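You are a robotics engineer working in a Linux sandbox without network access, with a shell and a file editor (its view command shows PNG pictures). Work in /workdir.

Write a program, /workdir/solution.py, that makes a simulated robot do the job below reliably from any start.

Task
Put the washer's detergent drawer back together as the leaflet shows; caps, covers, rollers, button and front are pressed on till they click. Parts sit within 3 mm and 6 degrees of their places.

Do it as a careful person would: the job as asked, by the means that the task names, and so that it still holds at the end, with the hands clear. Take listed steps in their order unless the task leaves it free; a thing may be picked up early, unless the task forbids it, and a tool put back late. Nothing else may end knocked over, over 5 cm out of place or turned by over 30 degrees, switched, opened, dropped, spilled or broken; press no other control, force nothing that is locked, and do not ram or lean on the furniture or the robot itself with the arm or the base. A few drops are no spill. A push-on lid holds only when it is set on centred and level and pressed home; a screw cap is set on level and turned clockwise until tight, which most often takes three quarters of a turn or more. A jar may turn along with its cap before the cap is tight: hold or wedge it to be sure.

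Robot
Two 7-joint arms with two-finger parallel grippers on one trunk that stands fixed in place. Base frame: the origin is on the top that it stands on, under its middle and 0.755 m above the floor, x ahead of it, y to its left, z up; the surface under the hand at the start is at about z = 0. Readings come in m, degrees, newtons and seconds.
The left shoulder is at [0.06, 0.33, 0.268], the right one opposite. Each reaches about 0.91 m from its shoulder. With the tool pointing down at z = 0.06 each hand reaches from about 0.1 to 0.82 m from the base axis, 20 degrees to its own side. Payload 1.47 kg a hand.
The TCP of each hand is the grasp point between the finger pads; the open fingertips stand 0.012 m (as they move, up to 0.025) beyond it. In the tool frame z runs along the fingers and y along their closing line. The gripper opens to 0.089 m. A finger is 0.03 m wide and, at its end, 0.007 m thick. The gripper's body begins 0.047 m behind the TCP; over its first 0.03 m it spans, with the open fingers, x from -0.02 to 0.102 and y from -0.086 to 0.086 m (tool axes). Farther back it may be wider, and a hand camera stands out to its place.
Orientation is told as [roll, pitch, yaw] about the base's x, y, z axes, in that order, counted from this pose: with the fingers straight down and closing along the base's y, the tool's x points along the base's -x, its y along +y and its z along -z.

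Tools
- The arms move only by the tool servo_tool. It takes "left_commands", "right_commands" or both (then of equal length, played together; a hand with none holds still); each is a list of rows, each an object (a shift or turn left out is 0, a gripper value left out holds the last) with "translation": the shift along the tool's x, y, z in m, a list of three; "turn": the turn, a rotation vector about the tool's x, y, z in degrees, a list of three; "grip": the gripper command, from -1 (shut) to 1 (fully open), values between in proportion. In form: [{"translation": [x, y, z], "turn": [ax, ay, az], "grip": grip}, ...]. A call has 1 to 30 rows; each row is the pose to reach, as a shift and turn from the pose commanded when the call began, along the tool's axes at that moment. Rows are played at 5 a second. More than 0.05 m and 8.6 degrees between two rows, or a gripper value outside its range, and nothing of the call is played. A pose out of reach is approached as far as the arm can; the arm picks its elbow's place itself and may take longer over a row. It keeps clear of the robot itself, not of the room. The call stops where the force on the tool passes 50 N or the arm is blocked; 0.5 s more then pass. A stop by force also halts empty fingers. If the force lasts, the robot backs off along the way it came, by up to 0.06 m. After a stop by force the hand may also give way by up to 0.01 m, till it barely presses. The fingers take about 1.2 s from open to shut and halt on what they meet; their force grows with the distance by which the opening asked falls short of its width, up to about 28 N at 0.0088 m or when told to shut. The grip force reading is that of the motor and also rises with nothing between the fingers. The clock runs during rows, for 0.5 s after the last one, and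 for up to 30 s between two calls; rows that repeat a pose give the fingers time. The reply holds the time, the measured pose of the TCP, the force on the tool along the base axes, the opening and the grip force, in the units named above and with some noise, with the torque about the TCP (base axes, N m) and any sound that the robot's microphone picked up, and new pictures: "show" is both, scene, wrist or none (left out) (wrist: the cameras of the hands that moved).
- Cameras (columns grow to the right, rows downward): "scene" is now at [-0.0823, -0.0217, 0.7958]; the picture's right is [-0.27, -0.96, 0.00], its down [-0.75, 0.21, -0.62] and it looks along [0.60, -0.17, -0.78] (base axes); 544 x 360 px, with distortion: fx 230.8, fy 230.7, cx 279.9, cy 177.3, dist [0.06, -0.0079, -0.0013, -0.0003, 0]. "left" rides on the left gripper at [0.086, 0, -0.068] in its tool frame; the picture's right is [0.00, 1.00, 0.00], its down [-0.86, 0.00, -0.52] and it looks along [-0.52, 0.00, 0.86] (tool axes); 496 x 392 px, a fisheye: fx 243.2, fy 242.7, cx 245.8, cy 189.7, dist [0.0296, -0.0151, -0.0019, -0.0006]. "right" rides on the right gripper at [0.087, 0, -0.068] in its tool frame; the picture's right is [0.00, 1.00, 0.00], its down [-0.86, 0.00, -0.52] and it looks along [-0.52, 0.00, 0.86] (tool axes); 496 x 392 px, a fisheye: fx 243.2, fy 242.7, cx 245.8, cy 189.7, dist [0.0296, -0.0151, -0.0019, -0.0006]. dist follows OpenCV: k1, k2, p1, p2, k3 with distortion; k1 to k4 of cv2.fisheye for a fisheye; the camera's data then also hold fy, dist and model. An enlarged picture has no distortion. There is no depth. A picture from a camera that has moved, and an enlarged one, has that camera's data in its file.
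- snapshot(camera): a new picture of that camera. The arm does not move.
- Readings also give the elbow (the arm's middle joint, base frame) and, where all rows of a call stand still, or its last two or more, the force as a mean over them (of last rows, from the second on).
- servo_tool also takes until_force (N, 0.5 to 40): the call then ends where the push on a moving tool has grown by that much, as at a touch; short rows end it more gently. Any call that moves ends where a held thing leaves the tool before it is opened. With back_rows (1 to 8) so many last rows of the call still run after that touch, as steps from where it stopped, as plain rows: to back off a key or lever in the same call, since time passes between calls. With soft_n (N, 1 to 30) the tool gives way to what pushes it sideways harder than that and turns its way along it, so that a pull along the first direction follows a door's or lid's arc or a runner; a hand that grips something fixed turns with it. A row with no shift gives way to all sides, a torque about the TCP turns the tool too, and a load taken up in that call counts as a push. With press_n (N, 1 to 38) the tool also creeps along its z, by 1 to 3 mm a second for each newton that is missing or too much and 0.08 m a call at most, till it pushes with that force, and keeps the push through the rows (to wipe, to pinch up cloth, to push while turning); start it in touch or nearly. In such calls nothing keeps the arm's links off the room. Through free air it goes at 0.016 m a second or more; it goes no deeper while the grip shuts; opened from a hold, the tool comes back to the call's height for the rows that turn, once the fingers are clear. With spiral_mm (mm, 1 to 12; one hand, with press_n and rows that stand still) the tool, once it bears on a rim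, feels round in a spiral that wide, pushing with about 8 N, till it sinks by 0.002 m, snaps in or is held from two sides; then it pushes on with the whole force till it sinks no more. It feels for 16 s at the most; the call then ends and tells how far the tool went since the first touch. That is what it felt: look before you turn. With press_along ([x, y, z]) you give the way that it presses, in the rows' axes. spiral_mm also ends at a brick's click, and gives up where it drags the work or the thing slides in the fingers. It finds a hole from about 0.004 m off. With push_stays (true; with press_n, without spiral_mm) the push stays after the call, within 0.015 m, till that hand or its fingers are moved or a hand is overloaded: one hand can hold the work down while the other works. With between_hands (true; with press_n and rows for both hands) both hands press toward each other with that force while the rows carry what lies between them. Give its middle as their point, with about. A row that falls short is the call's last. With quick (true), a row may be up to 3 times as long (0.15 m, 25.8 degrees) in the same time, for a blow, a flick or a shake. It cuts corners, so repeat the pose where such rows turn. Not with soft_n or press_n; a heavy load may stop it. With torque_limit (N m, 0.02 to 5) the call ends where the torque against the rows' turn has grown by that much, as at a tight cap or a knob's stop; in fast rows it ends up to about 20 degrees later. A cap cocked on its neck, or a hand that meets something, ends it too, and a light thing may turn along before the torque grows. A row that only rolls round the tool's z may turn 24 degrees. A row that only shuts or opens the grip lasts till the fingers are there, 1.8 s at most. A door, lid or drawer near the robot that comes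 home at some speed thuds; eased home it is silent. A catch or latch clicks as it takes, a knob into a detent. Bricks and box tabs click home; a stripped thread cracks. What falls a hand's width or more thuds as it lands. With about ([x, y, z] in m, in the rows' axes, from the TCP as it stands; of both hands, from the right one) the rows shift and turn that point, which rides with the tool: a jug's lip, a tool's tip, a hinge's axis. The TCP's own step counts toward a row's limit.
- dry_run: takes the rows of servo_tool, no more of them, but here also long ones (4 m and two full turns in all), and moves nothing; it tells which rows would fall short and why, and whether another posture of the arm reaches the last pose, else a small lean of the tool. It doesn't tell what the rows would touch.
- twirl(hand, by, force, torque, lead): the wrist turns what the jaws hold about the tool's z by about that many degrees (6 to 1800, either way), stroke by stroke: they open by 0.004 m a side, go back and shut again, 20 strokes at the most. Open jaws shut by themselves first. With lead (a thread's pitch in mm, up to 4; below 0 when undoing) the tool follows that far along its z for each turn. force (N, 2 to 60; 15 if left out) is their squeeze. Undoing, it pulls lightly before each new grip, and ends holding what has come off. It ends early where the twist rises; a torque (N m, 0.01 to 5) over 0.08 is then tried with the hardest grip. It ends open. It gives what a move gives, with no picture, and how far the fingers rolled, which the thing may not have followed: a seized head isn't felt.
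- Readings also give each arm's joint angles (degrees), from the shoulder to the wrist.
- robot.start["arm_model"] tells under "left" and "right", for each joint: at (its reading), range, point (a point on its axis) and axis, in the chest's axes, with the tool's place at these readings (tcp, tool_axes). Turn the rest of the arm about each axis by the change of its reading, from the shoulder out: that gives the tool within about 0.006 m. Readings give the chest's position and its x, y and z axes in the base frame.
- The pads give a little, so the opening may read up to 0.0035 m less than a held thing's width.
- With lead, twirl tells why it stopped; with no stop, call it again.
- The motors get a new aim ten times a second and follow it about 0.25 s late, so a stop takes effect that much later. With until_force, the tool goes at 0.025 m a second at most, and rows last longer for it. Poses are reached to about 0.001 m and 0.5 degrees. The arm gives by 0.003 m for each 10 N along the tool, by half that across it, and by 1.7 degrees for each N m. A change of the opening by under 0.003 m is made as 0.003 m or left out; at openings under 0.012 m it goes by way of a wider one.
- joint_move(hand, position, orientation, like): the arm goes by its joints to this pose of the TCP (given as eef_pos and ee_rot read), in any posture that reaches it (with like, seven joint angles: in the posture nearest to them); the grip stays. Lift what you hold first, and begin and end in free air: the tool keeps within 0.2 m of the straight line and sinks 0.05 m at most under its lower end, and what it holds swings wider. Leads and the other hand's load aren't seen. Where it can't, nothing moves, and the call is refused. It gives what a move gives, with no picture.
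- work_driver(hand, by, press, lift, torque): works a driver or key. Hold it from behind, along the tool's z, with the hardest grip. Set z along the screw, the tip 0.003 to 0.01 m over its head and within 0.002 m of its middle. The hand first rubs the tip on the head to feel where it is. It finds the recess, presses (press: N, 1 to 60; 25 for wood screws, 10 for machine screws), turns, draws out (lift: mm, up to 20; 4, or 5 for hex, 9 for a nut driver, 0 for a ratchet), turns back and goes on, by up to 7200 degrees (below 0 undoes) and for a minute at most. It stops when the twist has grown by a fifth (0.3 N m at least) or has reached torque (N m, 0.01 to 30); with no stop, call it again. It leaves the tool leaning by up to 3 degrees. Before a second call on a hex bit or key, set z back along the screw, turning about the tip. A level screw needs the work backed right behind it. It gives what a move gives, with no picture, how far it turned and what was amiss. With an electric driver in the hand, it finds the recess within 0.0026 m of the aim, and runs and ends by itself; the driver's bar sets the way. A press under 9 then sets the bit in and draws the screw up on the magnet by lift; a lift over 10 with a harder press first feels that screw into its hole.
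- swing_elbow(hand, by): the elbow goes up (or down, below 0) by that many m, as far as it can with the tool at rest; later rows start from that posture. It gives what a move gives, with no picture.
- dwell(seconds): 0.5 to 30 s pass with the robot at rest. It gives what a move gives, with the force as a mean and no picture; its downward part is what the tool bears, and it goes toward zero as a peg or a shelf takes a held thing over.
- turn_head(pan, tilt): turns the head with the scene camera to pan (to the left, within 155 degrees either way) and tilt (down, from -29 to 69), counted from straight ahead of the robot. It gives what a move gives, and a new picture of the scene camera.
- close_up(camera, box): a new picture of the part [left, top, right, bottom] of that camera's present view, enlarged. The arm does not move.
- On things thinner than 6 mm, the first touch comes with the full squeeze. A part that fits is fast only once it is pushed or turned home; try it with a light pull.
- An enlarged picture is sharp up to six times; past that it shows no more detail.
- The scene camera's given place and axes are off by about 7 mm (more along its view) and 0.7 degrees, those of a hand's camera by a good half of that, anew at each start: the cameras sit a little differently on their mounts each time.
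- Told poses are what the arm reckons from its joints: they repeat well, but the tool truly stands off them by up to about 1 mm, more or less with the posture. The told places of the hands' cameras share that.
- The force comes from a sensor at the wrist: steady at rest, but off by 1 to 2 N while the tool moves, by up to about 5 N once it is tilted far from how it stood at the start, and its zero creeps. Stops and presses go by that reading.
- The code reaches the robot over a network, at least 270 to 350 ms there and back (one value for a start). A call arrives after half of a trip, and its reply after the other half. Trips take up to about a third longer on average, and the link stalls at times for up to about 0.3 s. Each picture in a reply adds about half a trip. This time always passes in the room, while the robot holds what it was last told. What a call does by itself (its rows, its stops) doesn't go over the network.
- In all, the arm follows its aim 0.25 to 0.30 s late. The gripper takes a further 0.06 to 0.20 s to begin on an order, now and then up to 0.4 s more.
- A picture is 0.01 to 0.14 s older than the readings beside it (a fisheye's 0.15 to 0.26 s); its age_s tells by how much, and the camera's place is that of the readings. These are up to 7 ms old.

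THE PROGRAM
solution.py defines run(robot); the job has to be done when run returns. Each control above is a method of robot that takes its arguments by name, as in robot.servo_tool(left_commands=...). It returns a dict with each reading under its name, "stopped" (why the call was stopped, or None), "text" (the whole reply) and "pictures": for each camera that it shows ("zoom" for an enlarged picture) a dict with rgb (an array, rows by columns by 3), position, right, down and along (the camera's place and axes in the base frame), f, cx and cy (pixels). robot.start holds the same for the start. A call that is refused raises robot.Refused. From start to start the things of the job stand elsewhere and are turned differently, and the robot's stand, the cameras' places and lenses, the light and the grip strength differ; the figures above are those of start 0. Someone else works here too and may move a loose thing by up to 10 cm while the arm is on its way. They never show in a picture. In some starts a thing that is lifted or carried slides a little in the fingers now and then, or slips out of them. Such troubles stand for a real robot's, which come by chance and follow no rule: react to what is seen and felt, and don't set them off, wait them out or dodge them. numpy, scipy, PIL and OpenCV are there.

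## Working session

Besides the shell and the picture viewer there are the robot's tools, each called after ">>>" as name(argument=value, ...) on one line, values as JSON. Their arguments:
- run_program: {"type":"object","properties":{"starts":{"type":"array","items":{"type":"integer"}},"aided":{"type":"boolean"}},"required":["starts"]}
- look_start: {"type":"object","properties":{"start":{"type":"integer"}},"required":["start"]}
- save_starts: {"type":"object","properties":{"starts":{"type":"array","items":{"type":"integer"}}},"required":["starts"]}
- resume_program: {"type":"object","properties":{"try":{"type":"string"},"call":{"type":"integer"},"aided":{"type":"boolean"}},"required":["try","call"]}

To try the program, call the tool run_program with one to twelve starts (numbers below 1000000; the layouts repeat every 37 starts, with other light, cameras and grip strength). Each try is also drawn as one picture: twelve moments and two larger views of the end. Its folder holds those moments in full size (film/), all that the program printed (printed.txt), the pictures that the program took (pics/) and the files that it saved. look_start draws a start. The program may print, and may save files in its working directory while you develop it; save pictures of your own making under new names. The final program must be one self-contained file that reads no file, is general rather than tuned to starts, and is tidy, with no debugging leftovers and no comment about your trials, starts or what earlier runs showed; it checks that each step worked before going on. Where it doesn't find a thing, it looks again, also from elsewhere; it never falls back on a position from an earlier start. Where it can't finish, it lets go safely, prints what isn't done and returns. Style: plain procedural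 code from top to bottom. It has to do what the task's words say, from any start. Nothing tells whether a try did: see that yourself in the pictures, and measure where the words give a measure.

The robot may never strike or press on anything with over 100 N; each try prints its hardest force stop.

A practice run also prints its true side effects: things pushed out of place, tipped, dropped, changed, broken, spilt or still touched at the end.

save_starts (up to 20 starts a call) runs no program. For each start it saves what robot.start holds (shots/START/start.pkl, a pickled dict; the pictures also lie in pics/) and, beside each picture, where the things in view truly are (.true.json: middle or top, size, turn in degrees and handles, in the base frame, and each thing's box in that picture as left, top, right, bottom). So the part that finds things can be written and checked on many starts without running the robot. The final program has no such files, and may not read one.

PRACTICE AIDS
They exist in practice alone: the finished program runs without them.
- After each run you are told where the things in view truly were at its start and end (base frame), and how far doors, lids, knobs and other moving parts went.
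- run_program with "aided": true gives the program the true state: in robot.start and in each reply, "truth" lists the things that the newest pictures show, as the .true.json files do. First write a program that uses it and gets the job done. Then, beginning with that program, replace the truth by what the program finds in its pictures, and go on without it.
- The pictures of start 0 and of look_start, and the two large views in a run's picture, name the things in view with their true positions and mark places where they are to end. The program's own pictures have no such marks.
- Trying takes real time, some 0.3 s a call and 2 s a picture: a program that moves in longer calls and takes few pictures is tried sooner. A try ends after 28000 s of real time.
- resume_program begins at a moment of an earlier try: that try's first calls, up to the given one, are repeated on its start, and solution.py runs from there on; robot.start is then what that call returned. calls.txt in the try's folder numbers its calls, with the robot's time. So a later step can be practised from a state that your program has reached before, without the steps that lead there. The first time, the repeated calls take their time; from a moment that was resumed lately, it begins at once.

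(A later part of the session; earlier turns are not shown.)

>>> run_program(starts=[1000,1001,1002,1004,1005,1006,1007,1009,1010,1011,1015,1017])

```text
start 1000: the program ran to its end; ended at 791 s after 429 calls; force stops 0; side effects: none; picture: runs/033_start1000/film.png
truly, at the start (base frame, m): detergent drawer middle [0.532, -0.194, 0.024], turned 100.0 degrees; liquid gate middle [0.522, -0.576, 0.035], turned 92.0 degrees; powder baffle middle [0.519, -0.496, 0.035], turned 92.0 degrees; prewash divider middle [0.516, -0.421, 0.035], turned 92.0 degrees; bleach cup middle [0.475, 0.01, 0.031], turned 90.0 degrees; softener cup middle [0.475, 0.083, 0.031], turned 90.0 degrees; yellow siphon cap middle [0.493, 0.157, 0.036], turned 90.0 degrees; yellow cup cover middle [0.578, 0.014, 0.018], turned 90.0 degrees; guide roller middle [0.584, -0.501, 0.012], turned 92.0 degrees; blue siphon cap middle [0.437, 0.157, 0.036], turned 90.0 degrees; blue cup cover middle [0.578, 0.087, 0.018], turned 90.0 degrees; guide roller middle [0.582, -0.437, 0.012], turned 92.0 degrees; release button middle [0.57, 0.165, 0.019], turned 90.0 degrees; drawer front panel middle [0.451, -0.503, 0.04], turned 92.0 degrees; detergent drawer leaflet middle [0.26, -0.2, 0.133], turned 90.0 degrees; green drying tray middle [0.51, 0.095, 0.006], turned 90.0 degrees
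truly, at the end (base frame, m): detergent drawer middle [0.535, -0.194, 0.024], turned 101.0 degrees; liquid gate middle [0.558, -0.189, 0.034], turned 101.0 degrees; powder baffle middle [0.469, -0.206, 0.034], turned 101.0 degrees; prewash divider middle [0.494, -0.255, 0.034], turned 101.0 degrees; bleach cup middle [0.593, -0.237, 0.03], turned 100.0 degrees; softener cup middle [0.573, -0.132, 0.03], turned 101.0 degrees; yellow siphon cap middle [0.565, -0.242, 0.043], turned 57.0 degrees; yellow cup cover middle [0.615, -0.233, 0.062], turned 100.0 degrees; guide roller middle [0.435, -0.272, 0.031], turned 109.0 degrees; blue siphon cap middle [0.546, -0.138, 0.043], turned 68.0 degrees; blue cup cover middle [0.595, -0.128, 0.062], turned 101.0 degrees; guide roller middle [0.414, -0.156, 0.031], turned 103.0 degrees; release button middle [0.465, -0.153, 0.048], turned 131.0 degrees; drawer front panel middle [0.648, -0.172, 0.04], turned 101.0 degrees; detergent drawer leaflet middle [0.26, -0.2, 0.133], turned 90.0 degrees; green drying tray middle [0.518, -0.501, 0.009], turned 92.0 degrees
right roller: it isn't where it was
The drawer is back together.

start 1001: the program ran to its end; ended at 923 s after 458 calls; force stops 0; side effects: none; picture: runs/033_start1001/film.png
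truly, at the start (base frame, m): detergent drawer middle [0.561, -0.236, 0.024], turned 91.0 degrees; liquid gate middle [0.581, -0.64, 0.035], turned 94.0 degrees; powder baffle middle [0.575, -0.561, 0.035], turned 94.0 degrees; prewash divider middle [0.57, -0.486, 0.035], turned 94.0 degrees; bleach cup middle [0.525, -0.04, 0.031], turned 90.0 degrees; softener cup middle [0.525, 0.033, 0.031], turned 90.0 degrees; yellow siphon cap middle [0.543, 0.107, 0.036], turned 90.0 degrees; yellow cup cover middle [0.628, -0.036, 0.018], turned 90.0 degrees; guide roller middle [0.64, -0.563, 0.012], turned 94.0 degrees; blue siphon cap middle [0.487, 0.107, 0.036], turned 90.0 degrees; blue cup cover middle [0.628, 0.037, 0.018], turned 90.0 degrees; guide roller middle [0.636, -0.499, 0.012], turned 94.0 degrees; release button middle [0.62, 0.115, 0.019], turned 90.0 degrees; drawer front panel middle [0.507, -0.571, 0.04], turned 94.0 degrees; detergent drawer leaflet middle [0.609, -0.21, 0.099], turned 98.0 degrees; green drying tray middle [0.56, 0.045, 0.006], turned 90.0 degrees
truly, at the end (base frame, m): detergent drawer middle [0.566, -0.235, 0.024], turned 91.0 degrees; liquid gate middle [0.589, -0.234, 0.034], turned 91.0 degrees; powder baffle middle [0.499, -0.236, 0.034], turned 91.0 degrees; prewash divider middle [0.515, -0.289, 0.034], turned 91.0 degrees; bleach cup middle [0.615, -0.287, 0.03], turned 91.0 degrees; softener cup middle [0.613, -0.181, 0.03], turned 91.0 degrees; yellow siphon cap middle [0.587, -0.288, 0.043], turned 76.0 degrees; yellow cup cover middle [0.637, -0.287, 0.062], turned 91.0 degrees; guide roller middle [0.454, -0.296, 0.031], turned 113.0 degrees; blue siphon cap middle [0.585, -0.182, 0.043], turned 56.0 degrees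; blue cup cover middle [0.635, -0.181, 0.062], turned 91.0 degrees; guide roller middle [0.452, -0.178, 0.031], turned 109.0 degrees; release button middle [0.503, -0.183, 0.048], turned 118.0 degrees; drawer front panel middle [0.681, -0.233, 0.04], turned 91.0 degrees; green drying tray middle [0.56, 0.045, 0.006], turned 90.0 degrees; green drying tray middle [0.575, -0.566, 0.009], turned 94.0 degrees
The drawer is back together.

start 1002: the program ran to its end; ended at 1161 s after 505 calls; force stops 0; side effects: none; picture: runs/033_start1002/film.png
truly, at the start (base frame, m): detergent drawer middle [0.57, -0.137, 0.024], turned 101.0 degrees; liquid gate middle [0.574, -0.536, 0.035], turned 86.0 degrees; powder baffle middle [0.579, -0.456, 0.035], turned 86.0 degrees; prewash divider middle [0.585, -0.381, 0.035], turned 86.0 degrees; bleach cup middle [0.525, 0.06, 0.031], turned 90.0 degrees; softener cup middle [0.525, 0.133, 0.031], turned 90.0 degrees; yellow siphon cap middle [0.543, 0.207, 0.036], turned 90.0 degrees; yellow cup cover middle [0.628, 0.064, 0.018], turned 90.0 degrees; guide roller middle [0.644, -0.468, 0.012], turned 86.0 degrees; blue siphon cap middle [0.487, 0.207, 0.036], turned 90.0 degrees; blue cup cover middle [0.628, 0.137, 0.018], turned 90.0 degrees; guide roller middle [0.648, -0.404, 0.012], turned 86.0 degrees; release button middle [0.62, 0.215, 0.019], turned 90.0 degrees; drawer front panel middle [0.511, -0.457, 0.04], turned 86.0 degrees; detergent drawer leaflet middle [0.423, -0.146, 0.104], turned 109.0 degrees; green drying tray middle [0.56, 0.145, 0.006], turned 90.0 degrees
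truly, at the end (base frame, m): detergent drawer middle [0.573, -0.137, 0.024], turned 101.0 degrees; liquid gate middle [0.596, -0.132, 0.034], turned 101.0 degrees; powder baffle middle [0.507, -0.149, 0.034], turned 101.0 degrees; prewash divider middle [0.532, -0.198, 0.034], turned 101.0 degrees; bleach cup middle [0.631, -0.179, 0.03], turned 101.0 degrees; softener cup middle [0.612, -0.075, 0.03], turned 101.0 degrees; yellow siphon cap middle [0.603, -0.184, 0.043], turned 81.0 degrees; yellow cup cover middle [0.653, -0.175, 0.062], turned 101.0 degrees; guide roller middle [0.473, -0.216, 0.031], turned 109.0 degrees; blue siphon cap middle [0.584, -0.08, 0.043], turned 62.0 degrees; blue cup cover middle [0.633, -0.071, 0.062], turned 101.0 degrees; guide roller middle [0.451, -0.1, 0.031], turned 98.0 degrees; release button middle [0.502, -0.096, 0.048], turned 61.0 degrees; drawer front panel middle [0.686, -0.115, 0.04], turned 101.0 degrees; detergent drawer leaflet middle [0.254, 0.0, 0.133], turned 91.0 degrees; green drying tray middle [0.56, 0.145, 0.006], turned 90.0 degrees
blue cup: the hand has met something on its way down
solution.py:578: RuntimeWarning: overflow encountered in square
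  on_edge = np.maximum(0, 1 - (edge_distances(view)[ways, rows[:, :count], columns[:, :count]] / reach) ** 2).mean(1)
The drawer is back together.

start 1004: the program ran to its end; ended at 771 s after 412 calls; force stops 0; side effects: none; picture: runs/033_start1004/film.png
truly, at the start (base frame, m): detergent drawer middle [0.535, -0.137, 0.024], turned 85.0 degrees; liquid gate middle [0.513, -0.534, 0.035], turned 90.0 degrees; powder baffle middle [0.514, -0.454, 0.035], turned 90.0 degrees; prewash divider middle [0.514, -0.379, 0.035], turned 90.0 degrees; bleach cup middle [0.475, 0.06, 0.031], turned 90.0 degrees; softener cup middle [0.475, 0.133, 0.031], turned 90.0 degrees; yellow siphon cap middle [0.493, 0.207, 0.036], turned 90.0 degrees; yellow cup cover middle [0.578, 0.064, 0.018], turned 90.0 degrees; guide roller middle [0.579, -0.461, 0.012], turned 90.0 degrees; blue siphon cap middle [0.437, 0.207, 0.036], turned 90.0 degrees; blue cup cover middle [0.578, 0.137, 0.018], turned 90.0 degrees; guide roller middle [0.579, -0.397, 0.012], turned 90.0 degrees; release button middle [0.57, 0.215, 0.019], turned 90.0 degrees; drawer front panel middle [0.446, -0.459, 0.04], turned 90.0 degrees; detergent drawer leaflet middle [0.26, -0.15, 0.133], turned 90.0 degrees; green drying tray middle [0.51, 0.145, 0.006], turned 90.0 degrees
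truly, at the end (base frame, m): detergent drawer middle [0.538, -0.138, 0.024], turned 85.0 degrees; liquid gate middle [0.561, -0.14, 0.034], turned 85.0 degrees; powder baffle middle [0.471, -0.132, 0.034], turned 85.0 degrees; prewash divider middle [0.482, -0.186, 0.034], turned 85.0 degrees; bleach cup middle [0.581, -0.195, 0.03], turned 85.0 degrees; softener cup middle [0.591, -0.09, 0.03], turned 85.0 degrees; yellow siphon cap middle [0.554, -0.192, 0.043], turned 81.0 degrees; yellow cup cover middle [0.603, -0.197, 0.062], turned 84.0 degrees; guide roller middle [0.42, -0.187, 0.031], turned 97.0 degrees; blue siphon cap middle [0.563, -0.087, 0.043], turned 71.0 degrees; blue cup cover middle [0.613, -0.092, 0.062], turned 85.0 degrees; guide roller middle [0.43, -0.07, 0.031], turned 84.0 degrees; release button middle [0.481, -0.08, 0.048], turned 112.0 degrees; drawer front panel middle [0.652, -0.148, 0.04], turned 85.0 degrees; detergent drawer leaflet middle [0.26, -0.15, 0.133], turned 90.0 degrees; green drying tray middle [0.51, 0.145, 0.006], turned 90.0 degrees
The drawer is back together.

start 1005: the program ran to its end; ended at 896 s after 466 calls; force stops 0; side effects: none; picture: runs/033_start1005/film.png
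truly, at the start (base frame, m): detergent drawer middle [0.535, -0.267, 0.024], turned 88.0 degrees; liquid gate middle [0.506, -0.623, 0.035], turned 83.0 degrees; powder baffle middle [0.516, -0.543, 0.035], turned 83.0 degrees; prewash divider middle [0.525, -0.469, 0.035], turned 83.0 degrees; bleach cup middle [0.475, -0.04, 0.031], turned 90.0 degrees; softener cup middle [0.475, 0.033, 0.031], turned 90.0 degrees; yellow siphon cap middle [0.493, 0.107, 0.036], turned 90.0 degrees; yellow cup cover middle [0.578, -0.036, 0.018], turned 90.0 degrees; guide roller middle [0.579, -0.558, 0.012], turned 83.0 degrees; blue siphon cap middle [0.437, 0.107, 0.036], turned 90.0 degrees; blue cup cover middle [0.578, 0.037, 0.018], turned 90.0 degrees; guide roller middle [0.587, -0.494, 0.012], turned 83.0 degrees; release button middle [0.57, 0.115, 0.019], turned 90.0 degrees; drawer front panel middle [0.447, -0.54, 0.04], turned 83.0 degrees; detergent drawer leaflet middle [0.26, -0.25, 0.133], turned 90.0 degrees; green drying tray middle [0.51, 0.045, 0.006], turned 90.0 degrees
truly, at the end (base frame, m): detergent drawer middle [0.537, -0.266, 0.024], turned 88.0 degrees; liquid gate middle [0.561, -0.267, 0.034], turned 89.0 degrees; powder baffle middle [0.47, -0.265, 0.034], turned 88.0 degrees; prewash divider middle [0.484, -0.318, 0.034], turned 88.0 degrees; bleach cup middle [0.585, -0.321, 0.03], turned 88.0 degrees; softener cup middle [0.588, -0.215, 0.03], turned 89.0 degrees; yellow siphon cap middle [0.557, -0.32, 0.043], turned 58.0 degrees; yellow cup cover middle [0.607, -0.321, 0.062], turned 88.0 degrees; guide roller middle [0.423, -0.322, 0.031], turned 94.0 degrees; blue siphon cap middle [0.56, -0.214, 0.043], turned 55.0 degrees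; blue cup cover middle [0.61, -0.216, 0.062], turned 89.0 degrees; guide roller middle [0.426, -0.204, 0.031], turned 91.0 degrees; release button middle [0.477, -0.211, 0.048], turned 90.0 degrees; drawer front panel middle [0.652, -0.27, 0.04], turned 88.0 degrees; detergent drawer leaflet middle [0.26, -0.25, 0.133], turned 90.0 degrees; green drying tray middle [0.515, -0.548, 0.009], turned 83.0 degrees
red divider: stopped in row 5 (right hand): the held thing left the tool; the commanded pose is now the measured one
grey divider: stopped in row 6 (right hand): the held thing left the tool; the commanded pose is now the measured one
The drawer is back together.

start 1006: the program ran to its end; ended at 1152 s after 506 calls; force stops 0; side effects: none; picture: runs/033_start1006/film.png
truly, at the start (base frame, m): detergent drawer middle [0.586, -0.28, 0.024], turned 79.0 degrees; liquid gate middle [0.58, -0.636, 0.035], turned 93.0 degrees; powder baffle middle [0.576, -0.556, 0.035], turned 93.0 degrees; prewash divider middle [0.575, -0.485, 0.037], turned 92.0 degrees; bleach cup middle [0.53, -0.039, 0.031], turned 90.0 degrees; softener cup middle [0.525, 0.033, 0.031], turned 90.0 degrees; yellow siphon cap middle [0.543, 0.107, 0.036], turned 90.0 degrees; yellow cup cover middle [0.628, -0.036, 0.018], turned 90.0 degrees; guide roller middle [0.641, -0.56, 0.012], turned 93.0 degrees; blue siphon cap middle [0.487, 0.107, 0.036], turned 90.0 degrees; blue cup cover middle [0.628, 0.037, 0.018], turned 90.0 degrees; guide roller middle [0.638, -0.496, 0.012], turned 93.0 degrees; release button middle [0.62, 0.115, 0.019], turned 90.0 degrees; drawer front panel middle [0.508, -0.564, 0.04], turned 93.0 degrees; green drying tray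 middle [0.56, 0.045, 0.006], turned 90.0 degrees; detergent drawer leaflet middle [0.643, -0.239, 0.097], turned 104.0 degrees
truly, at the end (base frame, m): detergent drawer middle [0.592, -0.279, 0.024], turned 79.0 degrees; liquid gate middle [0.615, -0.284, 0.034], turned 78.0 degrees; powder baffle middle [0.526, -0.266, 0.034], turned 79.0 degrees; prewash divider middle [0.53, -0.321, 0.034], turned 79.0 degrees; bleach cup middle [0.629, -0.341, 0.03], turned 78.0 degrees; softener cup middle [0.651, -0.237, 0.03], turned 79.0 degrees; yellow siphon cap middle [0.602, -0.335, 0.043], turned 59.0 degrees; yellow cup cover middle [0.651, -0.345, 0.062], turned 78.0 degrees; guide roller middle [0.469, -0.315, 0.031], turned 93.0 degrees; blue siphon cap middle [0.623, -0.231, 0.043], turned 61.0 degrees; blue cup cover middle [0.672, -0.241, 0.062], turned 79.0 degrees; guide roller middle [0.493, -0.199, 0.031], turned 92.0 degrees; release button middle [0.542, -0.215, 0.048], turned 132.0 degrees; drawer front panel middle [0.705, -0.302, 0.04], turned 78.0 degrees; green drying tray middle [0.575, -0.558, 0.009], turned 90.0 degrees; green drying tray middle [0.56, 0.045, 0.006], turned 90.0 degrees
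The drawer is back together.

start 1007: the program ran to its end; ended at 746 s after 411 calls; force stops 0; side effects: none; picture: runs/033_start1007/film.png
truly, at the start (base frame, m): detergent drawer middle [0.523, -0.172, 0.024], turned 100.0 degrees; liquid gate middle [0.528, -0.586, 0.035], turned 88.0 degrees; powder baffle middle [0.53, -0.507, 0.035], turned 88.0 degrees; prewash divider middle [0.532, -0.432, 0.035], turned 88.0 degrees; bleach cup middle [0.475, 0.01, 0.031], turned 90.0 degrees; softener cup middle [0.475, 0.083, 0.031], turned 90.0 degrees; yellow siphon cap middle [0.493, 0.157, 0.036], turned 90.0 degrees; yellow cup cover middle [0.578, 0.014, 0.018], turned 90.0 degrees; guide roller middle [0.595, -0.515, 0.012], turned 88.0 degrees; blue siphon cap middle [0.437, 0.157, 0.036], turned 90.0 degrees; blue cup cover middle [0.578, 0.087, 0.018], turned 90.0 degrees; guide roller middle [0.596, -0.451, 0.012], turned 88.0 degrees; release button middle [0.57, 0.165, 0.019], turned 90.0 degrees; drawer front panel middle [0.462, -0.51, 0.04], turned 88.0 degrees; detergent drawer leaflet middle [0.265, -0.19, 0.133], turned 89.0 degrees; green drying tray middle [0.51, 0.095, 0.006], turned 90.0 degrees
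truly, at the end (base frame, m): detergent drawer middle [0.528, -0.17, 0.024], turned 100.0 degrees; liquid gate middle [0.551, -0.167, 0.034], turned 100.0 degrees; powder baffle middle [0.462, -0.182, 0.034], turned 100.0 degrees; prewash divider middle [0.486, -0.231, 0.034], turned 100.0 degrees; bleach cup middle [0.585, -0.213, 0.03], turned 100.0 degrees; softener cup middle [0.566, -0.11, 0.03], turned 100.0 degrees; yellow siphon cap middle [0.557, -0.218, 0.043], turned 69.0 degrees; yellow cup cover middle [0.606, -0.21, 0.062], turned 100.0 degrees; guide roller middle [0.427, -0.248, 0.031], turned 112.0 degrees; blue siphon cap middle [0.539, -0.115, 0.043], turned 69.0 degrees; blue cup cover middle [0.588, -0.106, 0.062], turned 100.0 degrees; guide roller middle [0.406, -0.132, 0.031], turned 98.0 degrees; release button middle [0.458, -0.129, 0.048], turned 129.0 degrees; drawer front panel middle [0.641, -0.15, 0.04], turned 100.0 degrees; detergent drawer leaflet middle [0.269, -0.19, 0.133], turned 90.0 degrees; green drying tray middle [0.51, 0.095, 0.006], turned 90.0 degrees
The drawer is back together.

start 1009: the program ran to its end; ended at 735 s after 409 calls; force stops 0; side effects: none; picture: runs/033_start1009/film.png
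truly, at the start (base frame, m): detergent drawer middle [0.532, -0.226, 0.024], turned 108.0 degrees; liquid gate middle [0.495, -0.573, 0.035], turned 87.0 degrees; powder baffle middle [0.499, -0.493, 0.035], turned 87.0 degrees; prewash divider middle [0.503, -0.418, 0.035], turned 87.0 degrees; bleach cup middle [0.475, 0.01, 0.031], turned 90.0 degrees; softener cup middle [0.475, 0.083, 0.031], turned 90.0 degrees; yellow siphon cap middle [0.493, 0.157, 0.036], turned 90.0 degrees; yellow cup cover middle [0.578, 0.014, 0.018], turned 90.0 degrees; guide roller middle [0.564, -0.503, 0.012], turned 87.0 degrees; blue siphon cap middle [0.437, 0.157, 0.036], turned 90.0 degrees; blue cup cover middle [0.578, 0.087, 0.018], turned 90.0 degrees; guide roller middle [0.567, -0.439, 0.012], turned 87.0 degrees; release button middle [0.57, 0.165, 0.019], turned 90.0 degrees; drawer front panel middle [0.431, -0.495, 0.04], turned 87.0 degrees; detergent drawer leaflet middle [0.26, -0.2, 0.133], turned 90.0 degrees; green drying tray middle [0.51, 0.095, 0.006], turned 90.0 degrees
truly, at the end (base frame, m): detergent drawer middle [0.535, -0.225, 0.024], turned 109.0 degrees; liquid gate middle [0.557, -0.217, 0.034], turned 109.0 degrees; powder baffle middle [0.472, -0.246, 0.034], turned 109.0 degrees; prewash divider middle [0.503, -0.291, 0.034], turned 109.0 degrees; bleach cup middle [0.598, -0.259, 0.03], turned 108.0 degrees; softener cup middle [0.564, -0.159, 0.03], turned 109.0 degrees; yellow siphon cap middle [0.571, -0.268, 0.043], turned 63.0 degrees; yellow cup cover middle [0.619, -0.252, 0.062], turned 108.0 degrees; guide roller middle [0.409, -0.205, 0.031], turned 123.0 degrees; blue siphon cap middle [0.537, -0.168, 0.043], turned 64.0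 degrees; blue cup cover middle [0.585, -0.152, 0.062], turned 108.0 degrees; guide roller middle [0.447, -0.317, 0.031], turned 102.0 degrees; release button middle [0.459, -0.194, 0.048], turned 140.0 degrees; drawer front panel middle [0.644, -0.188, 0.04], turned 109.0 degrees; detergent drawer leaflet middle [0.26, -0.2, 0.133], turned 90.0 degrees; green drying tray middle [0.498, -0.498, 0.009], turned 87.0 degrees
The drawer is back together.

start 1010: the program ran to its end; ended at 983 s after 474 calls; force stops 0; side effects: none; picture: runs/033_start1010/film.png
truly, at the start (base frame, m): detergent drawer middle [0.578, -0.13, 0.024], turned 96.0 degrees; liquid gate middle [0.57, -0.532, 0.035], turned 94.0 degrees; powder baffle middle [0.565, -0.452, 0.035], turned 94.0 degrees; prewash divider middle [0.56, -0.377, 0.035], turned 94.0 degrees; bleach cup middle [0.525, 0.06, 0.031], turned 90.0 degrees; softener cup middle [0.525, 0.133, 0.031], turned 90.0 degrees; yellow siphon cap middle [0.543, 0.207, 0.036], turned 90.0 degrees; yellow cup cover middle [0.628, 0.064, 0.018], turned 90.0 degrees; guide roller middle [0.63, -0.455, 0.012], turned 94.0 degrees; blue siphon cap middle [0.487, 0.207, 0.036], turned 90.0 degrees; blue cup cover middle [0.628, 0.137, 0.018], turned 90.0 degrees; guide roller middle [0.626, -0.391, 0.012], turned 94.0 degrees; release button middle [0.62, 0.215, 0.019], turned 90.0 degrees; drawer front panel middle [0.497, -0.461, 0.04], turned 94.0 degrees; green drying tray middle [0.565, -0.457, 0.009], turned 94.0 degrees; detergent drawer leaflet middle [0.421, -0.145, 0.104], turned 108.0 degrees
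truly, at the end (base frame, m): detergent drawer middle [0.582, -0.129, 0.024], turned 96.0 degrees; liquid gate middle [0.605, -0.126, 0.034], turned 96.0 degrees; powder baffle middle [0.515, -0.135, 0.034], turned 96.0 degrees; prewash divider middle [0.535, -0.186, 0.034], turned 96.0 degrees; bleach cup middle [0.635, -0.177, 0.03], turned 96.0 degrees; softener cup middle [0.625, -0.071, 0.03], turned 96.0 degrees; yellow siphon cap middle [0.608, -0.18, 0.043], turned 85.0 degrees; yellow cup cover middle [0.657, -0.174, 0.062], turned 96.0 degrees; guide roller middle [0.475, -0.199, 0.031], turned 107.0 degrees; blue siphon cap middle [0.597, -0.074, 0.043], turned 82.0 degrees; blue cup cover middle [0.647, -0.069, 0.062], turned 96.0 degrees; guide roller middle [0.463, -0.081, 0.031], turned 99.0 degrees; release button middle [0.515, -0.082, 0.048], turned 110.0 degrees; drawer front panel middle [0.696, -0.117, 0.04], turned 96.0 degrees; detergent drawer leaflet middle [0.258, -0.007, 0.133], turned 94.0 degrees; green drying tray middle [0.56, 0.145, 0.006], turned 90.0 degrees
The drawer is back together.

start 1011: the program ran to its end; ended at 837 s after 436 calls; force stops 0; side effects: none; picture: runs/033_start1011/film.png
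truly, at the start (base frame, m): detergent drawer middle [0.504, -0.15, 0.024], turned 95.0 degrees; liquid gate middle [0.521, -0.52, 0.035], turned 89.0 degrees; powder baffle middle [0.522, -0.44, 0.035], turned 89.0 degrees; prewash divider middle [0.523, -0.365, 0.035], turned 89.0 degrees; bleach cup middle [0.475, 0.06, 0.031], turned 90.0 degrees; softener cup middle [0.475, 0.133, 0.031], turned 90.0 degrees; yellow siphon cap middle [0.493, 0.207, 0.036], turned 90.0 degrees; yellow cup cover middle [0.578, 0.064, 0.018], turned 90.0 degrees; guide roller middle [0.587, -0.448, 0.012], turned 89.0 degrees; blue siphon cap middle [0.437, 0.207, 0.036], turned 90.0 degrees; blue cup cover middle [0.578, 0.137, 0.018], turned 90.0 degrees; guide roller middle [0.588, -0.384, 0.012], turned 89.0 degrees; release button middle [0.57, 0.215, 0.019], turned 90.0 degrees; drawer front panel middle [0.454, -0.444, 0.04], turned 89.0 degrees; detergent drawer leaflet middle [0.26, -0.15, 0.133], turned 90.0 degrees; green drying tray middle [0.51, 0.145, 0.006], turned 90.0 degrees
truly, at the end (base frame, m): detergent drawer middle [0.507, -0.149, 0.024], turned 96.0 degrees; liquid gate middle [0.53, -0.147, 0.034], turned 96.0 degrees; powder baffle middle [0.44, -0.155, 0.034], turned 96.0 degrees; prewash divider middle [0.46, -0.206, 0.034], turned 96.0 degrees; bleach cup middle [0.56, -0.198, 0.03], turned 96.0 degrees; softener cup middle [0.551, -0.091, 0.03], turned 95.0 degrees; yellow siphon cap middle [0.532, -0.2, 0.043], turned 76.0 degrees; yellow cup cover middle [0.582, -0.195, 0.062], turned 96.0 degrees; guide roller middle [0.4, -0.219, 0.031], turned 94.0 degrees; blue siphon cap middle [0.523, -0.094, 0.043], turned 77.0 degrees; blue cup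 cover middle [0.572, -0.089, 0.062], turned 95.0 degrees; guide roller middle [0.388, -0.101, 0.031], turned 102.0 degrees; release button middle [0.44, -0.102, 0.048], turned 124.0 degrees; drawer front panel middle [0.621, -0.138, 0.04], turned 96.0 degrees; detergent drawer leaflet middle [0.26, -0.15, 0.133], turned 90.0 degrees; green drying tray middle [0.522, -0.445, 0.009], turned 89.0 degrees
blue cup: the fingers haven't got it properly
The drawer is back together.

start 1015: the program ran to its end; ended at 769 s after 437 calls; force stops 0; side effects: none; picture: runs/033_start1015/film.png
truly, at the start (base frame, m): detergent drawer middle [0.529, -0.256, 0.024], turned 70.0 degrees; liquid gate middle [0.493, -0.621, 0.035], turned 84.0 degrees; powder baffle middle [0.502, -0.541, 0.035], turned 84.0 degrees; prewash divider middle [0.51, -0.467, 0.035], turned 84.0 degrees; bleach cup middle [0.475, -0.04, 0.031], turned 90.0 degrees; softener cup middle [0.475, 0.033, 0.031], turned 90.0 degrees; yellow siphon cap middle [0.493, 0.107, 0.036], turned 90.0 degrees; yellow cup cover middle [0.578, -0.036, 0.018], turned 90.0 degrees; guide roller middle [0.566, -0.555, 0.012], turned 84.0 degrees; blue siphon cap middle [0.437, 0.107, 0.036], turned 90.0 degrees; blue cup cover middle [0.578, 0.037, 0.018], turned 90.0 degrees; guide roller middle [0.573, -0.492, 0.012], turned 84.0 degrees; release button middle [0.57, 0.115, 0.019], turned 90.0 degrees; drawer front panel middle [0.434, -0.539, 0.04], turned 84.0 degrees; green drying tray middle [0.51, 0.045, 0.006], turned 90.0 degrees; detergent drawer leaflet middle [0.26, -0.25, 0.133], turned 90.0 degrees
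truly, at the end (base frame, m): detergent drawer middle [0.536, -0.26, 0.024], turned 70.0 degrees; liquid gate middle [0.558, -0.268, 0.034], turned 70.0 degrees; powder baffle middle [0.473, -0.237, 0.034], turned 70.0 degrees; prewash divider middle [0.469, -0.292, 0.034], turned 70.0 degrees; bleach cup middle [0.563, -0.327, 0.03], turned 70.0 degrees; softener cup middle [0.6, -0.226, 0.03], turned 70.0 degrees; yellow siphon cap middle [0.537, -0.317, 0.043], turned 52.0 degrees; yellow cup cover middle [0.584, -0.334, 0.062], turned 69.0 degrees; guide roller middle [0.41, -0.277, 0.031], turned 84.0 degrees; blue siphon cap middle [0.574, -0.217, 0.043], turned 69.0 degrees; blue cup cover middle [0.621, -0.234, 0.062], turned 70.0 degrees; guide roller middle [0.45, -0.166, 0.031], turned 82.0 degrees; release button middle [0.496, -0.189, 0.048], turned 85.0 degrees; drawer front panel middle [0.644, -0.299, 0.04], turned 70.0 degrees; detergent drawer leaflet middle [0.26, -0.25, 0.133], turned 90.0 degrees; green drying tray middle [0.501, -0.546, 0.009], turned 84.0 degrees
The drawer is back together.

start 1017: the program ran to its end; ended at 910 s after 458 calls; force stops 0; side effects: none; picture: runs/033_start1017/film.png
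truly, at the start (base frame, m): liquid gate middle [0.573, -0.642, 0.035], turned 89.0 degrees; powder baffle middle [0.575, -0.562, 0.035], turned 89.0 degrees; prewash divider middle [0.577, -0.487, 0.035], turned 89.0 degrees; bleach cup middle [0.529, -0.011, 0.031], turned 91.0 degrees; softener cup middle [0.527, 0.061, 0.031], turned 91.0 degrees; yellow siphon cap middle [0.543, 0.136, 0.036], turned 91.0 degrees; yellow cup cover middle [0.632, -0.005, 0.018], turned 91.0 degrees; guide roller middle [0.64, -0.57, 0.012], turned 89.0 degrees; blue siphon cap middle [0.487, 0.135, 0.036], turned 91.0 degrees; blue cup cover middle [0.63, 0.068, 0.018], turned 91.0 degrees; release button middle [0.62, 0.146, 0.019], turned 91.0 degrees; drawer front panel middle [0.507, -0.566, 0.04], turned 88.0 degrees; detergent drawer leaflet middle [0.526, -0.238, 0.094], turned 95.0 degrees; green drying tray middle [0.562, 0.074, 0.006], turned 91.0 degrees
truly, at the end (base frame, m): detergent drawer middle [0.593, -0.258, 0.024], turned 79.0 degrees; liquid gate middle [0.616, -0.262, 0.034], turned 79.0 degrees; powder baffle middle [0.527, -0.245, 0.034], turned 78.0 degrees; prewash divider middle [0.532, -0.299, 0.034], turned 79.0 degrees; bleach cup middle [0.631, -0.32, 0.03], turned 79.0 degrees; softener cup middle [0.651, -0.216, 0.03], turned 78.0 degrees; yellow siphon cap middle [0.603, -0.315, 0.043], turned 52.0 degrees; yellow cup cover middle [0.652, -0.325, 0.062], turned 79.0 degrees; guide roller middle [0.471, -0.293, 0.031], turned 95.0 degrees; blue siphon cap middle [0.624, -0.21, 0.043], turned 70.0 degrees; blue cup cover middle [0.673, -0.22, 0.062], turned 79.0 degrees; guide roller middle [0.494, -0.178, 0.031], turned 93.0 degrees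; release button middle [0.543, -0.194, 0.048], turned 109.0 degrees; drawer front panel middle [0.706, -0.281, 0.04], turned 79.0 degrees; green drying tray middle [0.575, -0.567, 0.009], turned 89.0 degrees
The drawer is back together.
```

```bash
cd /workdir; python3 dev/stats.py 033; for s in 1000 1002 1011; do echo "== $s"; grep -B4 -A9 MISHAP runs/033_start$s/log.txt | cut -c1-170; done
```

```text
('after', 'button') 12 lowest [0.67 0.72 0.74] med 0.79 mean 0.79 max 0.89 shift [0.6 0.6 0.6] tilt 0.7
('after', 'cap') 24 lowest [0.73 0.74 0.75] med 0.80 mean 0.80 max 0.89 shift [2.1 2.1 2.8] tilt 0.9
('after', 'cover') 24 lowest [0.63 0.63 0.65] med 0.71 mean 0.71 max 0.83 shift [2.1 2.2 2.9] tilt 2.0
('after', 'cup') 24 lowest [0.73 0.73 0.74] med 0.81 mean 0.81 max 0.88 shift [0.7 0.9 1. ] tilt 0.6
('after', 'divider') 24 lowest [0.66 0.67 0.67] med 0.81 mean 0.80 max 0.93 shift [0.9 1.  1.1] tilt 0.9
('after', 'front') 12 lowest [0.72 0.76 0.8 ] med 0.86 mean 0.84 max 0.89 shift [1.7 2.2 3.4] tilt 0.8
('after', 'greydiv') 12 lowest [0.66 0.69 0.7 ] med 0.77 mean 0.75 max 0.82 shift [0.9 0.9 1.6] tilt 0.9
('after', 'roller') 24 lowest [0.69 0.73 0.73] med 0.80 mean 0.80 max 0.90 shift [0.4 0.5 0.8] tilt 0.4
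('click', 'button') 12 lowest [14.9 16.2 18.7] med 22.60 mean 21.98 max 28.70 
('click', 'cap') 24 lowest [11.7 12.7 13.3] med 19.55 mean 19.66 max 28.80 
('click', 'cover') 24 lowest [11.4 11.4 11.8] med 19.35 mean 19.40 max 26.90 
('click', 'front') 12 lowest [ 9.8 10.1 10.2] med 10.75 mean 10.89 max 12.60 
('click', 'roller') 24 lowest [14.6 16.3 16.8] med 22.15 mean 22.17 max 28.50 
('enter', 'button') 12 lowest [0. 0. 0.] med 0.00 mean 0.00 max 0.00 
('enter', 'cap') 24 lowest [0. 0. 0.] med 0.00 mean 0.00 max 0.00 
('enter', 'cover') 24 lowest [0. 0. 0.] med 0.00 mean 0.00 max 0.00 
('enter', 'cup') 24 lowest [0. 0. 0.] med 0.00 mean 0.00 max 0.00 
('enter', 'divider') 37 lowest [0. 0. 0.] med 0.00 mean 0.00 max 0.00 
('enter', 'front') 19 lowest [0. 0. 0.] med 0.00 mean 0.32 max 1.00 
('enter', 'roller') 24 lowest [0. 0. 0.] med 0.00 mean 0.00 max 0.00 
('follow', 'cup') 48 lowest [0.32 0.33 0.47] med 0.74 mean 0.73 max 0.96 shift [1.7 1.8 1.8] tilt 1.2
('follow', 'drawer') 492 lowest [0.4  0.42 0.49] med 0.80 mean 0.77 max 0.98 shift [2.8 2.8 2.8] tilt 0.4
('follow', 'head') 314 lowest [0.   0.64 0.67] med 0.85 mean 0.84 max 0.96 
('in hand', 'button') 12 lowest [0.51 0.51 0.52] med 0.60 mean 0.59 max 0.68 
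('in hand', 'cap') 24 lowest [0.78 0.79 0.81] med 0.85 mean 0.85 max 0.90 
('in hand', 'cover') 24 lowest [0.61 0.63 0.65] med 0.70 mean 0.70 max 0.78 
('in hand', 'cup') 24 lowest [0.76 0.81 0.81] med 0.85 mean 0.85 max 0.90 
('in hand', 'divider') 25 lowest [0.48 0.52 0.53] med 0.67 mean 0.65 max 0.80 
('in hand', 'front') 13 lowest [0.76 0.78 0.8 ] med 0.87 mean 0.86 max 0.92 
('in hand', 'greydiv') 12 lowest [0.55 0.59 0.61] med 0.65 mean 0.66 max 0.76 
('in hand', 'roller') 24 lowest [0.61 0.63 0.67] med 0.76 mean 0.75 max 0.86 
('looked over', 'button') 12 lowest [0.71 0.71 0.75] med 0.77 mean 0.77 max 0.83 shift [0.7 0.7 0.8] tilt 0.7
('looked over', 'cap') 24 lowest [0.7  0.7  0.71] med 0.80 mean 0.79 max 0.86 shift [1.  1.1 1.4] tilt 1.7
('looked over', 'cover') 24 lowest [0.58 0.61 0.61] med 0.68 mean 0.68 max 0.78 shift [1.3 1.4 1.4] tilt 3.1
('looked over', 'cup') 24 lowest [0.5  0.59 0.59] med 0.71 mean 0.69 max 0.80 shift [1.9 2.  2.1] tilt 1.8
('looked over', 'divider') 24 lowest [0.69 0.71 0.71] med 0.77 mean 0.77 max 0.85 shift [1.1 1.1 1.5] tilt 1.6
('looked over', 'front') 12 lowest [0.69 0.73 0.74] med 0.80 mean 0.79 max 0.87 shift [1.2 1.3 1.3] tilt 0.8
('looked over', 'greydiv') 12 lowest [0.75 0.81 0.82] med 0.84 mean 0.83 max 0.87 shift [0.9 1.  1. ] tilt 1.1
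('looked over', 'roller') 24 lowest [0.61 0.64 0.65] med 0.70 mean 0.71 max 0.77 shift [0.6 0.6 0.9] tilt 0.5
('proud', 'button') 12 lowest [0.5 1.1 1.2] med 1.50 mean 1.47 max 2.10 
('proud', 'cap') 24 lowest [0.4 0.5 0.8] med 1.50 mean 1.32 max 1.90 
('proud', 'cover') 24 lowest [0.2 0.9 1. ] med 1.65 mean 1.55 max 2.20 
('proud', 'front') 12 lowest [0.4 0.5 0.5] med 0.85 mean 0.92 max 2.30 
('proud', 'roller') 24 lowest [0.6 0.7 0.9] med 1.30 mean 1.30 max 1.80 
('seen', 'button') 12 lowest [0.8  0.83 0.84] med 0.89 mean 0.88 max 0.93 shift [1.2 1.5 1.5] tilt 0.5
('seen', 'cap') 24 lowest [0.78 0.86 0.91] med 0.95 mean 0.94 max 0.96 shift [1.8 1.9 2. ] tilt 0.4
('seen', 'cover') 24 lowest [0.69 0.73 0.74] med 0.81 mean 0.80 max 0.89 shift [1.3 1.7 1.7] tilt 1.0
('seen', 'cup') 26 lowest [0.74 0.82 0.83] med 0.91 mean 0.90 max 0.97 shift [1.2 1.3 1.3] tilt 1.0
('seen', 'divider') 25 lowest [0.43 0.75 0.8 ] med 0.90 mean 0.87 max 0.97 shift [2.2 5.1 5.5] tilt 1.3
('seen', 'front') 12 lowest [0.8  0.83 0.84] med 0.88 mean 0.87 max 0.93 shift [1.5 2.5 5.3] tilt 0.8
('seen', 'greydiv') 13 lowest [0.77 0.83 0.86] med 0.89 mean 0.88 max 0.95 shift [1.2 1.5 3.6] tilt 0.4
('seen', 'roller') 25 lowest [0.   0.75 0.77] med 0.89 mean 0.84 max 0.96 shift [2.3 3.5 3.9] tilt 0.9
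== 1000
342 618 head 0.84 [0.0 -0.0 0.0 0.0 -0.0 0.0]
342 618 left roller after 0.69 [-0.1 -0.1 0.3 0.1 0.2 -0.1] ? <d37>
342 618 right roller plan True 0
346 626 right roller seen 0.0 [0.6 -1.2 -0.0 0.0 -0.0 -0.1] ? [ 580. -500.   32.    0.   -0.    0.  165.] 24 <d38>
346 626 MISHAP right roller it isn't where it was [ 579. -499.   82.]
350 632 drawer 0.85 [-0.2 0.3 -0.1 -0.0 0.0 0.1]
357 646 right roller recognised 0.83 [0.83, 0.82, 0.81, 0.42, 0.42]
357 646 right roller inspected [ 583. -499.   20.] 0.83 ? <d39>
357 646 right roller plan True 0
361 665 right roller seen 0.84 [0.5 -1.2 -1.4 -0.9 0.3 3.2] ? [ 558. -591.   30.    1.    1.   -0.  158.] 24 <d40>
364 671 right roller down False False [0.1 0.1 -0.1 0.0 -0.1 0.1]
365 674 right roller gripped 23.5 [-0.3 -0.1  0.3]
368 680 drawer 0.87 [0.6 -0.5 0.4 -0.0 0.0 0.0]
371 682 drawer 0.91 [-0.2 0.2 0.1 0.1 -0.1 -0.0]
== 1002
140 352 teal divider after 0.8 [0.8 0.1 -0.2 -0.2 -0.5 -0.5] ? <d14>
140 352 blue cup plan True 0
144 359 blue cup seen 0.94 [-0.7 0.3 -1.0 0.2 0.2 0.1] ? [525. 133.  68.   0.   0.  -0. 180.] 42.8 <d15>
147 366 blue cup down True False [0.7 -2.1 -8.8 0.6 0.2 0.1]
148 367 MISHAP blue cup the hand has met something on its way down [526. 134.  98.]
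152 373 drawer 0.91 [-0.1 -0.0 -0.1 -0.0 -0.0 -0.1]
159 388 yellow cup recognised 0.85 [0.79]
159 388 blue cap recognised 0.73 [0.73]
159 388 yellow cap recognised 0.73 [0.73, 0.2]
159 388 blue cup recognised 0.86 [0.82, 0.81, 0.81, 0.81, 0.81]
159 388 blue cup inspected [525. 133.  20.] 0.86 ? <d16>
159 388 blue cup plan True 23
163 417 blue cup seen 0.82 [-0.2 0.8 -0.1 1.0 -0.1 0.0] ? [510. 162.  58.   1.  -0.   0. 180.] 42.8 <d17>
166 424 blue cup down False False [-0.1 0.2 0.2 -0.0 -0.1 -0.0]
== 1011
98 197 blue cup plan True 0
102 204 blue cup seen 0.92 [-0.7 0.7 -0.5 0.4 0.2 0.1] ? [474. 133.  69.   0.   0.  -0. 180.] 42.8 <d14>
105 210 blue cup down False False [-0.3 -1.1 -1.4 -0.1 -0.1 0.1]
106 212 blue cup gripped 37.4 [0.1 0.3 0. ]
108 216 MISHAP blue cup the fingers haven't got it properly [474. 133.  89.]
112 221 drawer 0.88 [0.2 -0.8 0.4 0.0 0.0 -0.0]
119 236 yellow cup recognised 0.64 [0.59]
119 236 blue cap recognised 0.64 [0.64]
119 236 yellow cap recognised 0.65 [0.65, 0.27]
119 236 blue cup recognised 0.72 [0.77, 0.77, 0.76, 0.74, 0.73]
119 236 blue cup inspected [474. 133.  20.] 0.72 ? <d15>
119 236 blue cup plan True 4
123 261 blue cup seen 0.88 [-0.9 0.0 -0.4 0.2 0.1 -0.1] ? [399. 113.  57.  -0. -15.   0. 179.] 42.8 <d16>
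126 268 blue cup down False False [0.2 -0.0 0.1 0.2 -0.0 -0.1]
```

View /workdir/runs/033_start1002/film.png

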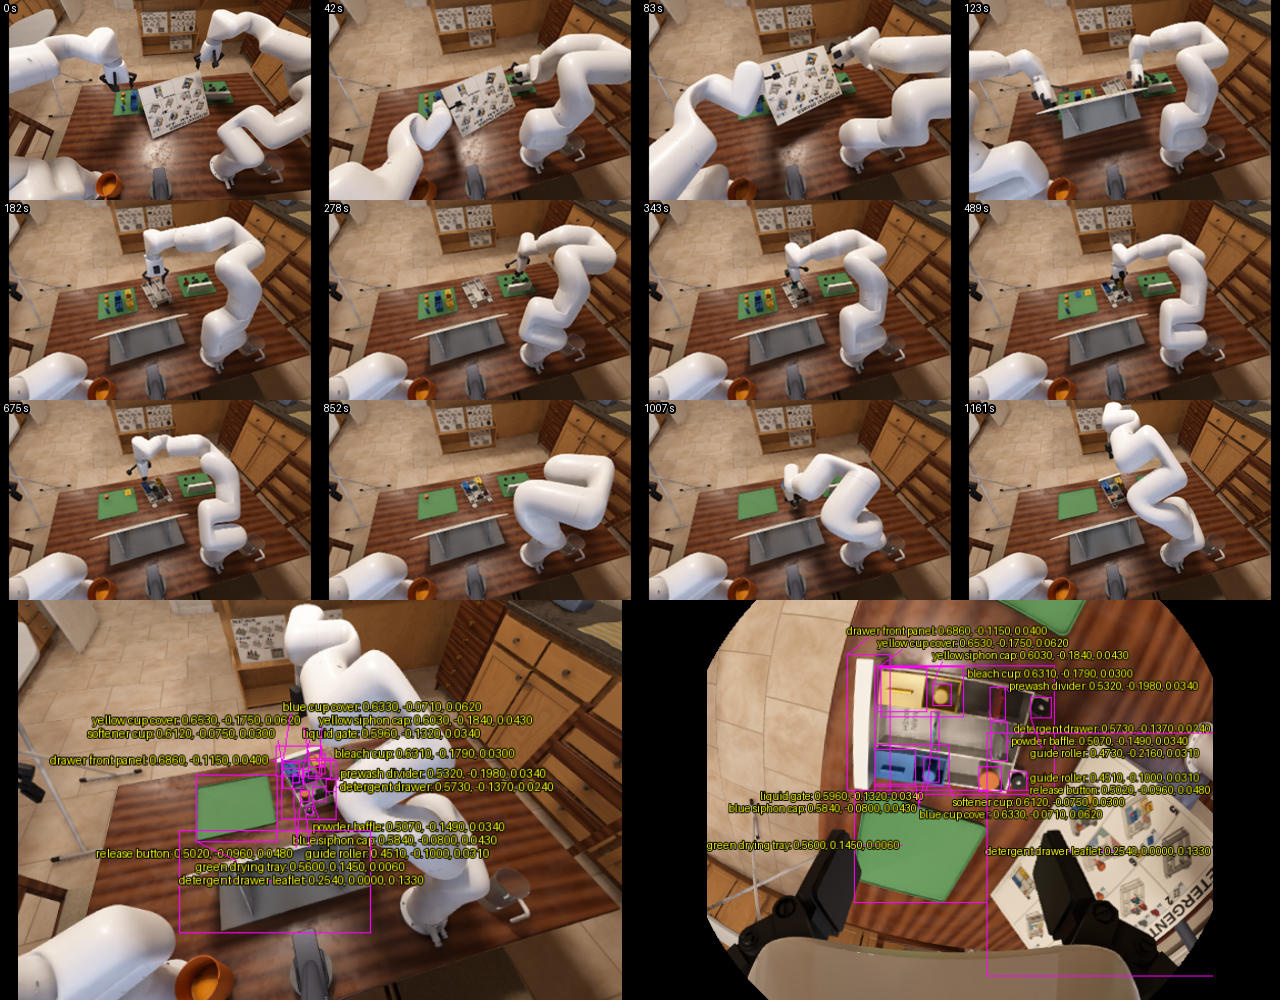

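```bash
cd /workdir; grep -c "front enter" runs/033_*/log.txt | grep -v ":1"; f=$(grep -c "front enter" runs/033_*/log.txt | grep -v ":1" | cut -d: -f1); for x in $f; do grep -A40 "front plan" $x | cut -c1-170 | grep -v "looked over"; done; grep -H "divider seen 0.4\|drawer 0.4" runs/033_*/log.txt | cut -c1-170; grep -B3 -A12 "MISHAP" runs/033_start1005/log.txt | cut -c1-150
```

```text
runs/033_start1015/log.txt:8
367 657 front plan True 0
371 664 front seen 0.85 [0.6 0.4 -0.6 -0.1 -0.5 0.2] ? [ 433. -539.   76.   -0.   -0.    0.  263.] 22 <d41>
374 671 front down False False [-0.1 -0.1 -0.1 0.0 0.0 -0.1]
375 673 front gripped 22.0 [ 0.  -0.1 -0.4]
378 680 drawer 0.84 [-0.4 0.1 0.0 -0.2 0.0 0.2]
381 682 drawer 0.78 [-2.8 0.0 -0.4 -0.2 0.1 -0.1]
382 682 head 0.78 [0.0 0.0 0.0 -0.2 -0.0 0.0]
382 682 front in hand [0.73, 0.78] [0.0 -0.2 4.4 -0.0 -0.5 -0.0] <d42>
385 688 front enter [0. 0. 0.] [0.4 -0.4 3.6 -0.2 -0.2 -0.1] [-0.1 -0.3  0.8]
388 692 front enter [1.3 0.7 0. ] [0.8 0.3 3.7 -0.2 -0.2 -0.1] [-0.9 -0.2  0.9]
391 696 front enter [0.  1.5 0. ] [0.4 0.1 3.6 -0.3 -0.2 -0.1] [ 0.4  0.  -0.3]
394 700 front enter [-1.3  0.7  0. ] [0.7 -0.2 3.5 -0.2 -0.2 -0.1] [ 0.2 -0.2 -0.2]
397 704 front enter [-1.3 -0.8  0. ] [0.9 -0.1 3.7 -0.2 -0.3 -0.1] [ 0.2 -0.2  0.1]
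400 708 front enter [-0.  -1.5  0. ] [0.3 -0.4 3.4 -0.2 -0.2 -0.1] [-0.6 -0.2  0. ]
403 711 front enter [ 1.3 -0.8  0. ] [0.1 0.0 3.3 -0.2 -0.2 -0.1] [-0.3 -0.2  0.2]
407 716 drawer 0.82 [2.8 -0.3 -0.1 0.0 -0.0 0.1]
410 718 drawer 0.75 [-0.0 0.3 0.1 -0.0 -0.0 -0.1]
411 718 head 0.82 [0.0 0.0 0.0 0.1 0.0 -0.0]
411 718 front in hand [0.9, 0.9] [-0.7 -0.0 -3.2 -0.3 0.4 -0.1] <d43>
414 726 front enter [0. 0. 0.] [0.2 0.0 -3.6 0.1 -0.1 0.1] [ 0.2 -0.1 -1. ]
415 729 front in 0 [0.0 0.2 0.3 0.0 0.1 -0.1] [ 0.2 -0.3 -0.2]
420 738 front touch True 0.9
421 740 front press [ 1.3 -0.5  3. ] [-0.4  0.  -0.2] 0
422 742 front press [ 0.9 -0.1  8. ] [-0.4 -0.3 -0.5] 0
423 TEXT heard: snap
423 743 front press [ 1.7  0.1 10.2] [-0.2 -0.2 -1.2] 1
426 746 drawer 0.64 [0.1 0.2 0.3 -0.1 -0.1 0.3]
427 746 head 0.8 [0.0 0.0 0.0 0.0 0.0 -0.0]
427 746 front after 0.87 [-0.5 -0.6 -1.5 0.1 0.8 -0.1] ? <d44>
434 762 drawer 0.82 [-0.5 -0.1 -0.3 0.1 0.1 -0.2]
runs/033_start1001/log.txt:203 455 drawer 0.4 [0.1 -0.4 -0.1 -0.0 -0.1 0.0]
runs/033_start1002/log.txt:384 936 drawer 0.42 [-0.2 -0.3 -0.2 0.0 0.1 -0.1]
runs/033_start1006/log.txt:74 235 red divider seen 0.43 [-0.4 5.5 -0.5 1.1 0.6 -3.9] ? [ 576. -493.   70.    1.    1.   -0.   88.] 3 <d6>
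runs/033_start1009/log.txt:382 684 drawer 0.49 [0.4 -0.0 0.4 0.0 -0.1 0.1]
runs/033_start1010/log.txt:319 708 drawer 0.49 [0.1 -0.0 -0.0 0.0 0.1 0.0]
36 98 red divider down False False [-0.7 -0.7 -0.2 -0.0 -0.1 -0.3]
37 101 red divider gripped 2.9 [-0.2  0.1  0.1]
38 STOP stopped in row 5 (right hand): the held thing left the tool; the commanded pose is now the measured one
38 102 MISHAP red divider stopped in row 5 (right hand): the held thing left the tool; the commanded pose is now the measured one [ 525. -469.  112.]
42 109 drawer 0.87 [-0.3 0.1 -0.0 0.0 -0.0 -0.1]
49 123 grey divider recognised 0.72 [0.72]
49 123 left roller recognised 0.94 [0.94]
49 123 red divider recognised 0.7 [0.7, 0.7, 0.7, 0.7, 0.7]
49 123 red divider inspected [ 524. -469.   20.] 0.7 ? <d6>
49 123 red divider plan True 0
53 153 red divider seen 0.93 [0.1 0.2 0.3 0.4 0.2 -0.5] ? [ 524. -469.   71.   -0.   -0.    0.   82.] 3 <d7>
56 160 red divider down False False [0.1 0.7 -0.2 0.0 -0.1 0.1]
57 161 red divider gripped 2.9 [0.1 0.  0.1]
60 166 drawer 0.8 [0.2 -0.1 -0.4 0.0 -0.0 0.0]
63 168 drawer 0.68 [0.1 0.7 0.1 0.1 0.0 0.0]
64 168 head 0.86 [-0.0 0.0 0.0 -0.0 -0.0 -0.0]
--
79 195 grey divider down False False [0.3 0.3 0.1 -0.0 -0.0 -0.2]
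80 197 grey divider gripped 2.9 [-0.1  0.1  0.2]
81 STOP stopped in row 6 (right hand): the held thing left the tool; the commanded pose is now the measured one
81 199 MISHAP grey divider stopped in row 6 (right hand): the held thing left the tool; the commanded pose is now the measured one [ 514. -543.  120.]
85 206 drawer 0.83 [0.0 -0.4 0.3 -0.0 -0.0 -0.1]
92 220 teal divider recognised 0.77 [0.77]
92 220 left roller recognised 0.96 [0.96]
92 220 right roller recognised 0.92 [0.92]
92 220 front recognised 0.85 [0.82]
92 220 grey divider recognised 0.68 [0.68, 0.68, 0.68, 0.68, 0.68]
92 220 grey divider inspected [ 515. -542.   20.] 0.68 ? <d11>
92 220 grey divider plan True 0
96 255 grey divider seen 0.93 [-0.3 -0.1 -0.3 0.3 0.3 -0.3] ? [ 515. -543.   70.   -0.   -0.    0.   82.] 3 <d12>
99 262 grey divider down False False [0.1 0.1 -0.0 -0.0 -0.1 -0.0]
100 264 grey divider gripped 2.9 [ 0.3  0.2 -0.1]
103 270 drawer 0.82 [0.1 -0.0 -0.3 -0.0 -0.0 0.1]
```

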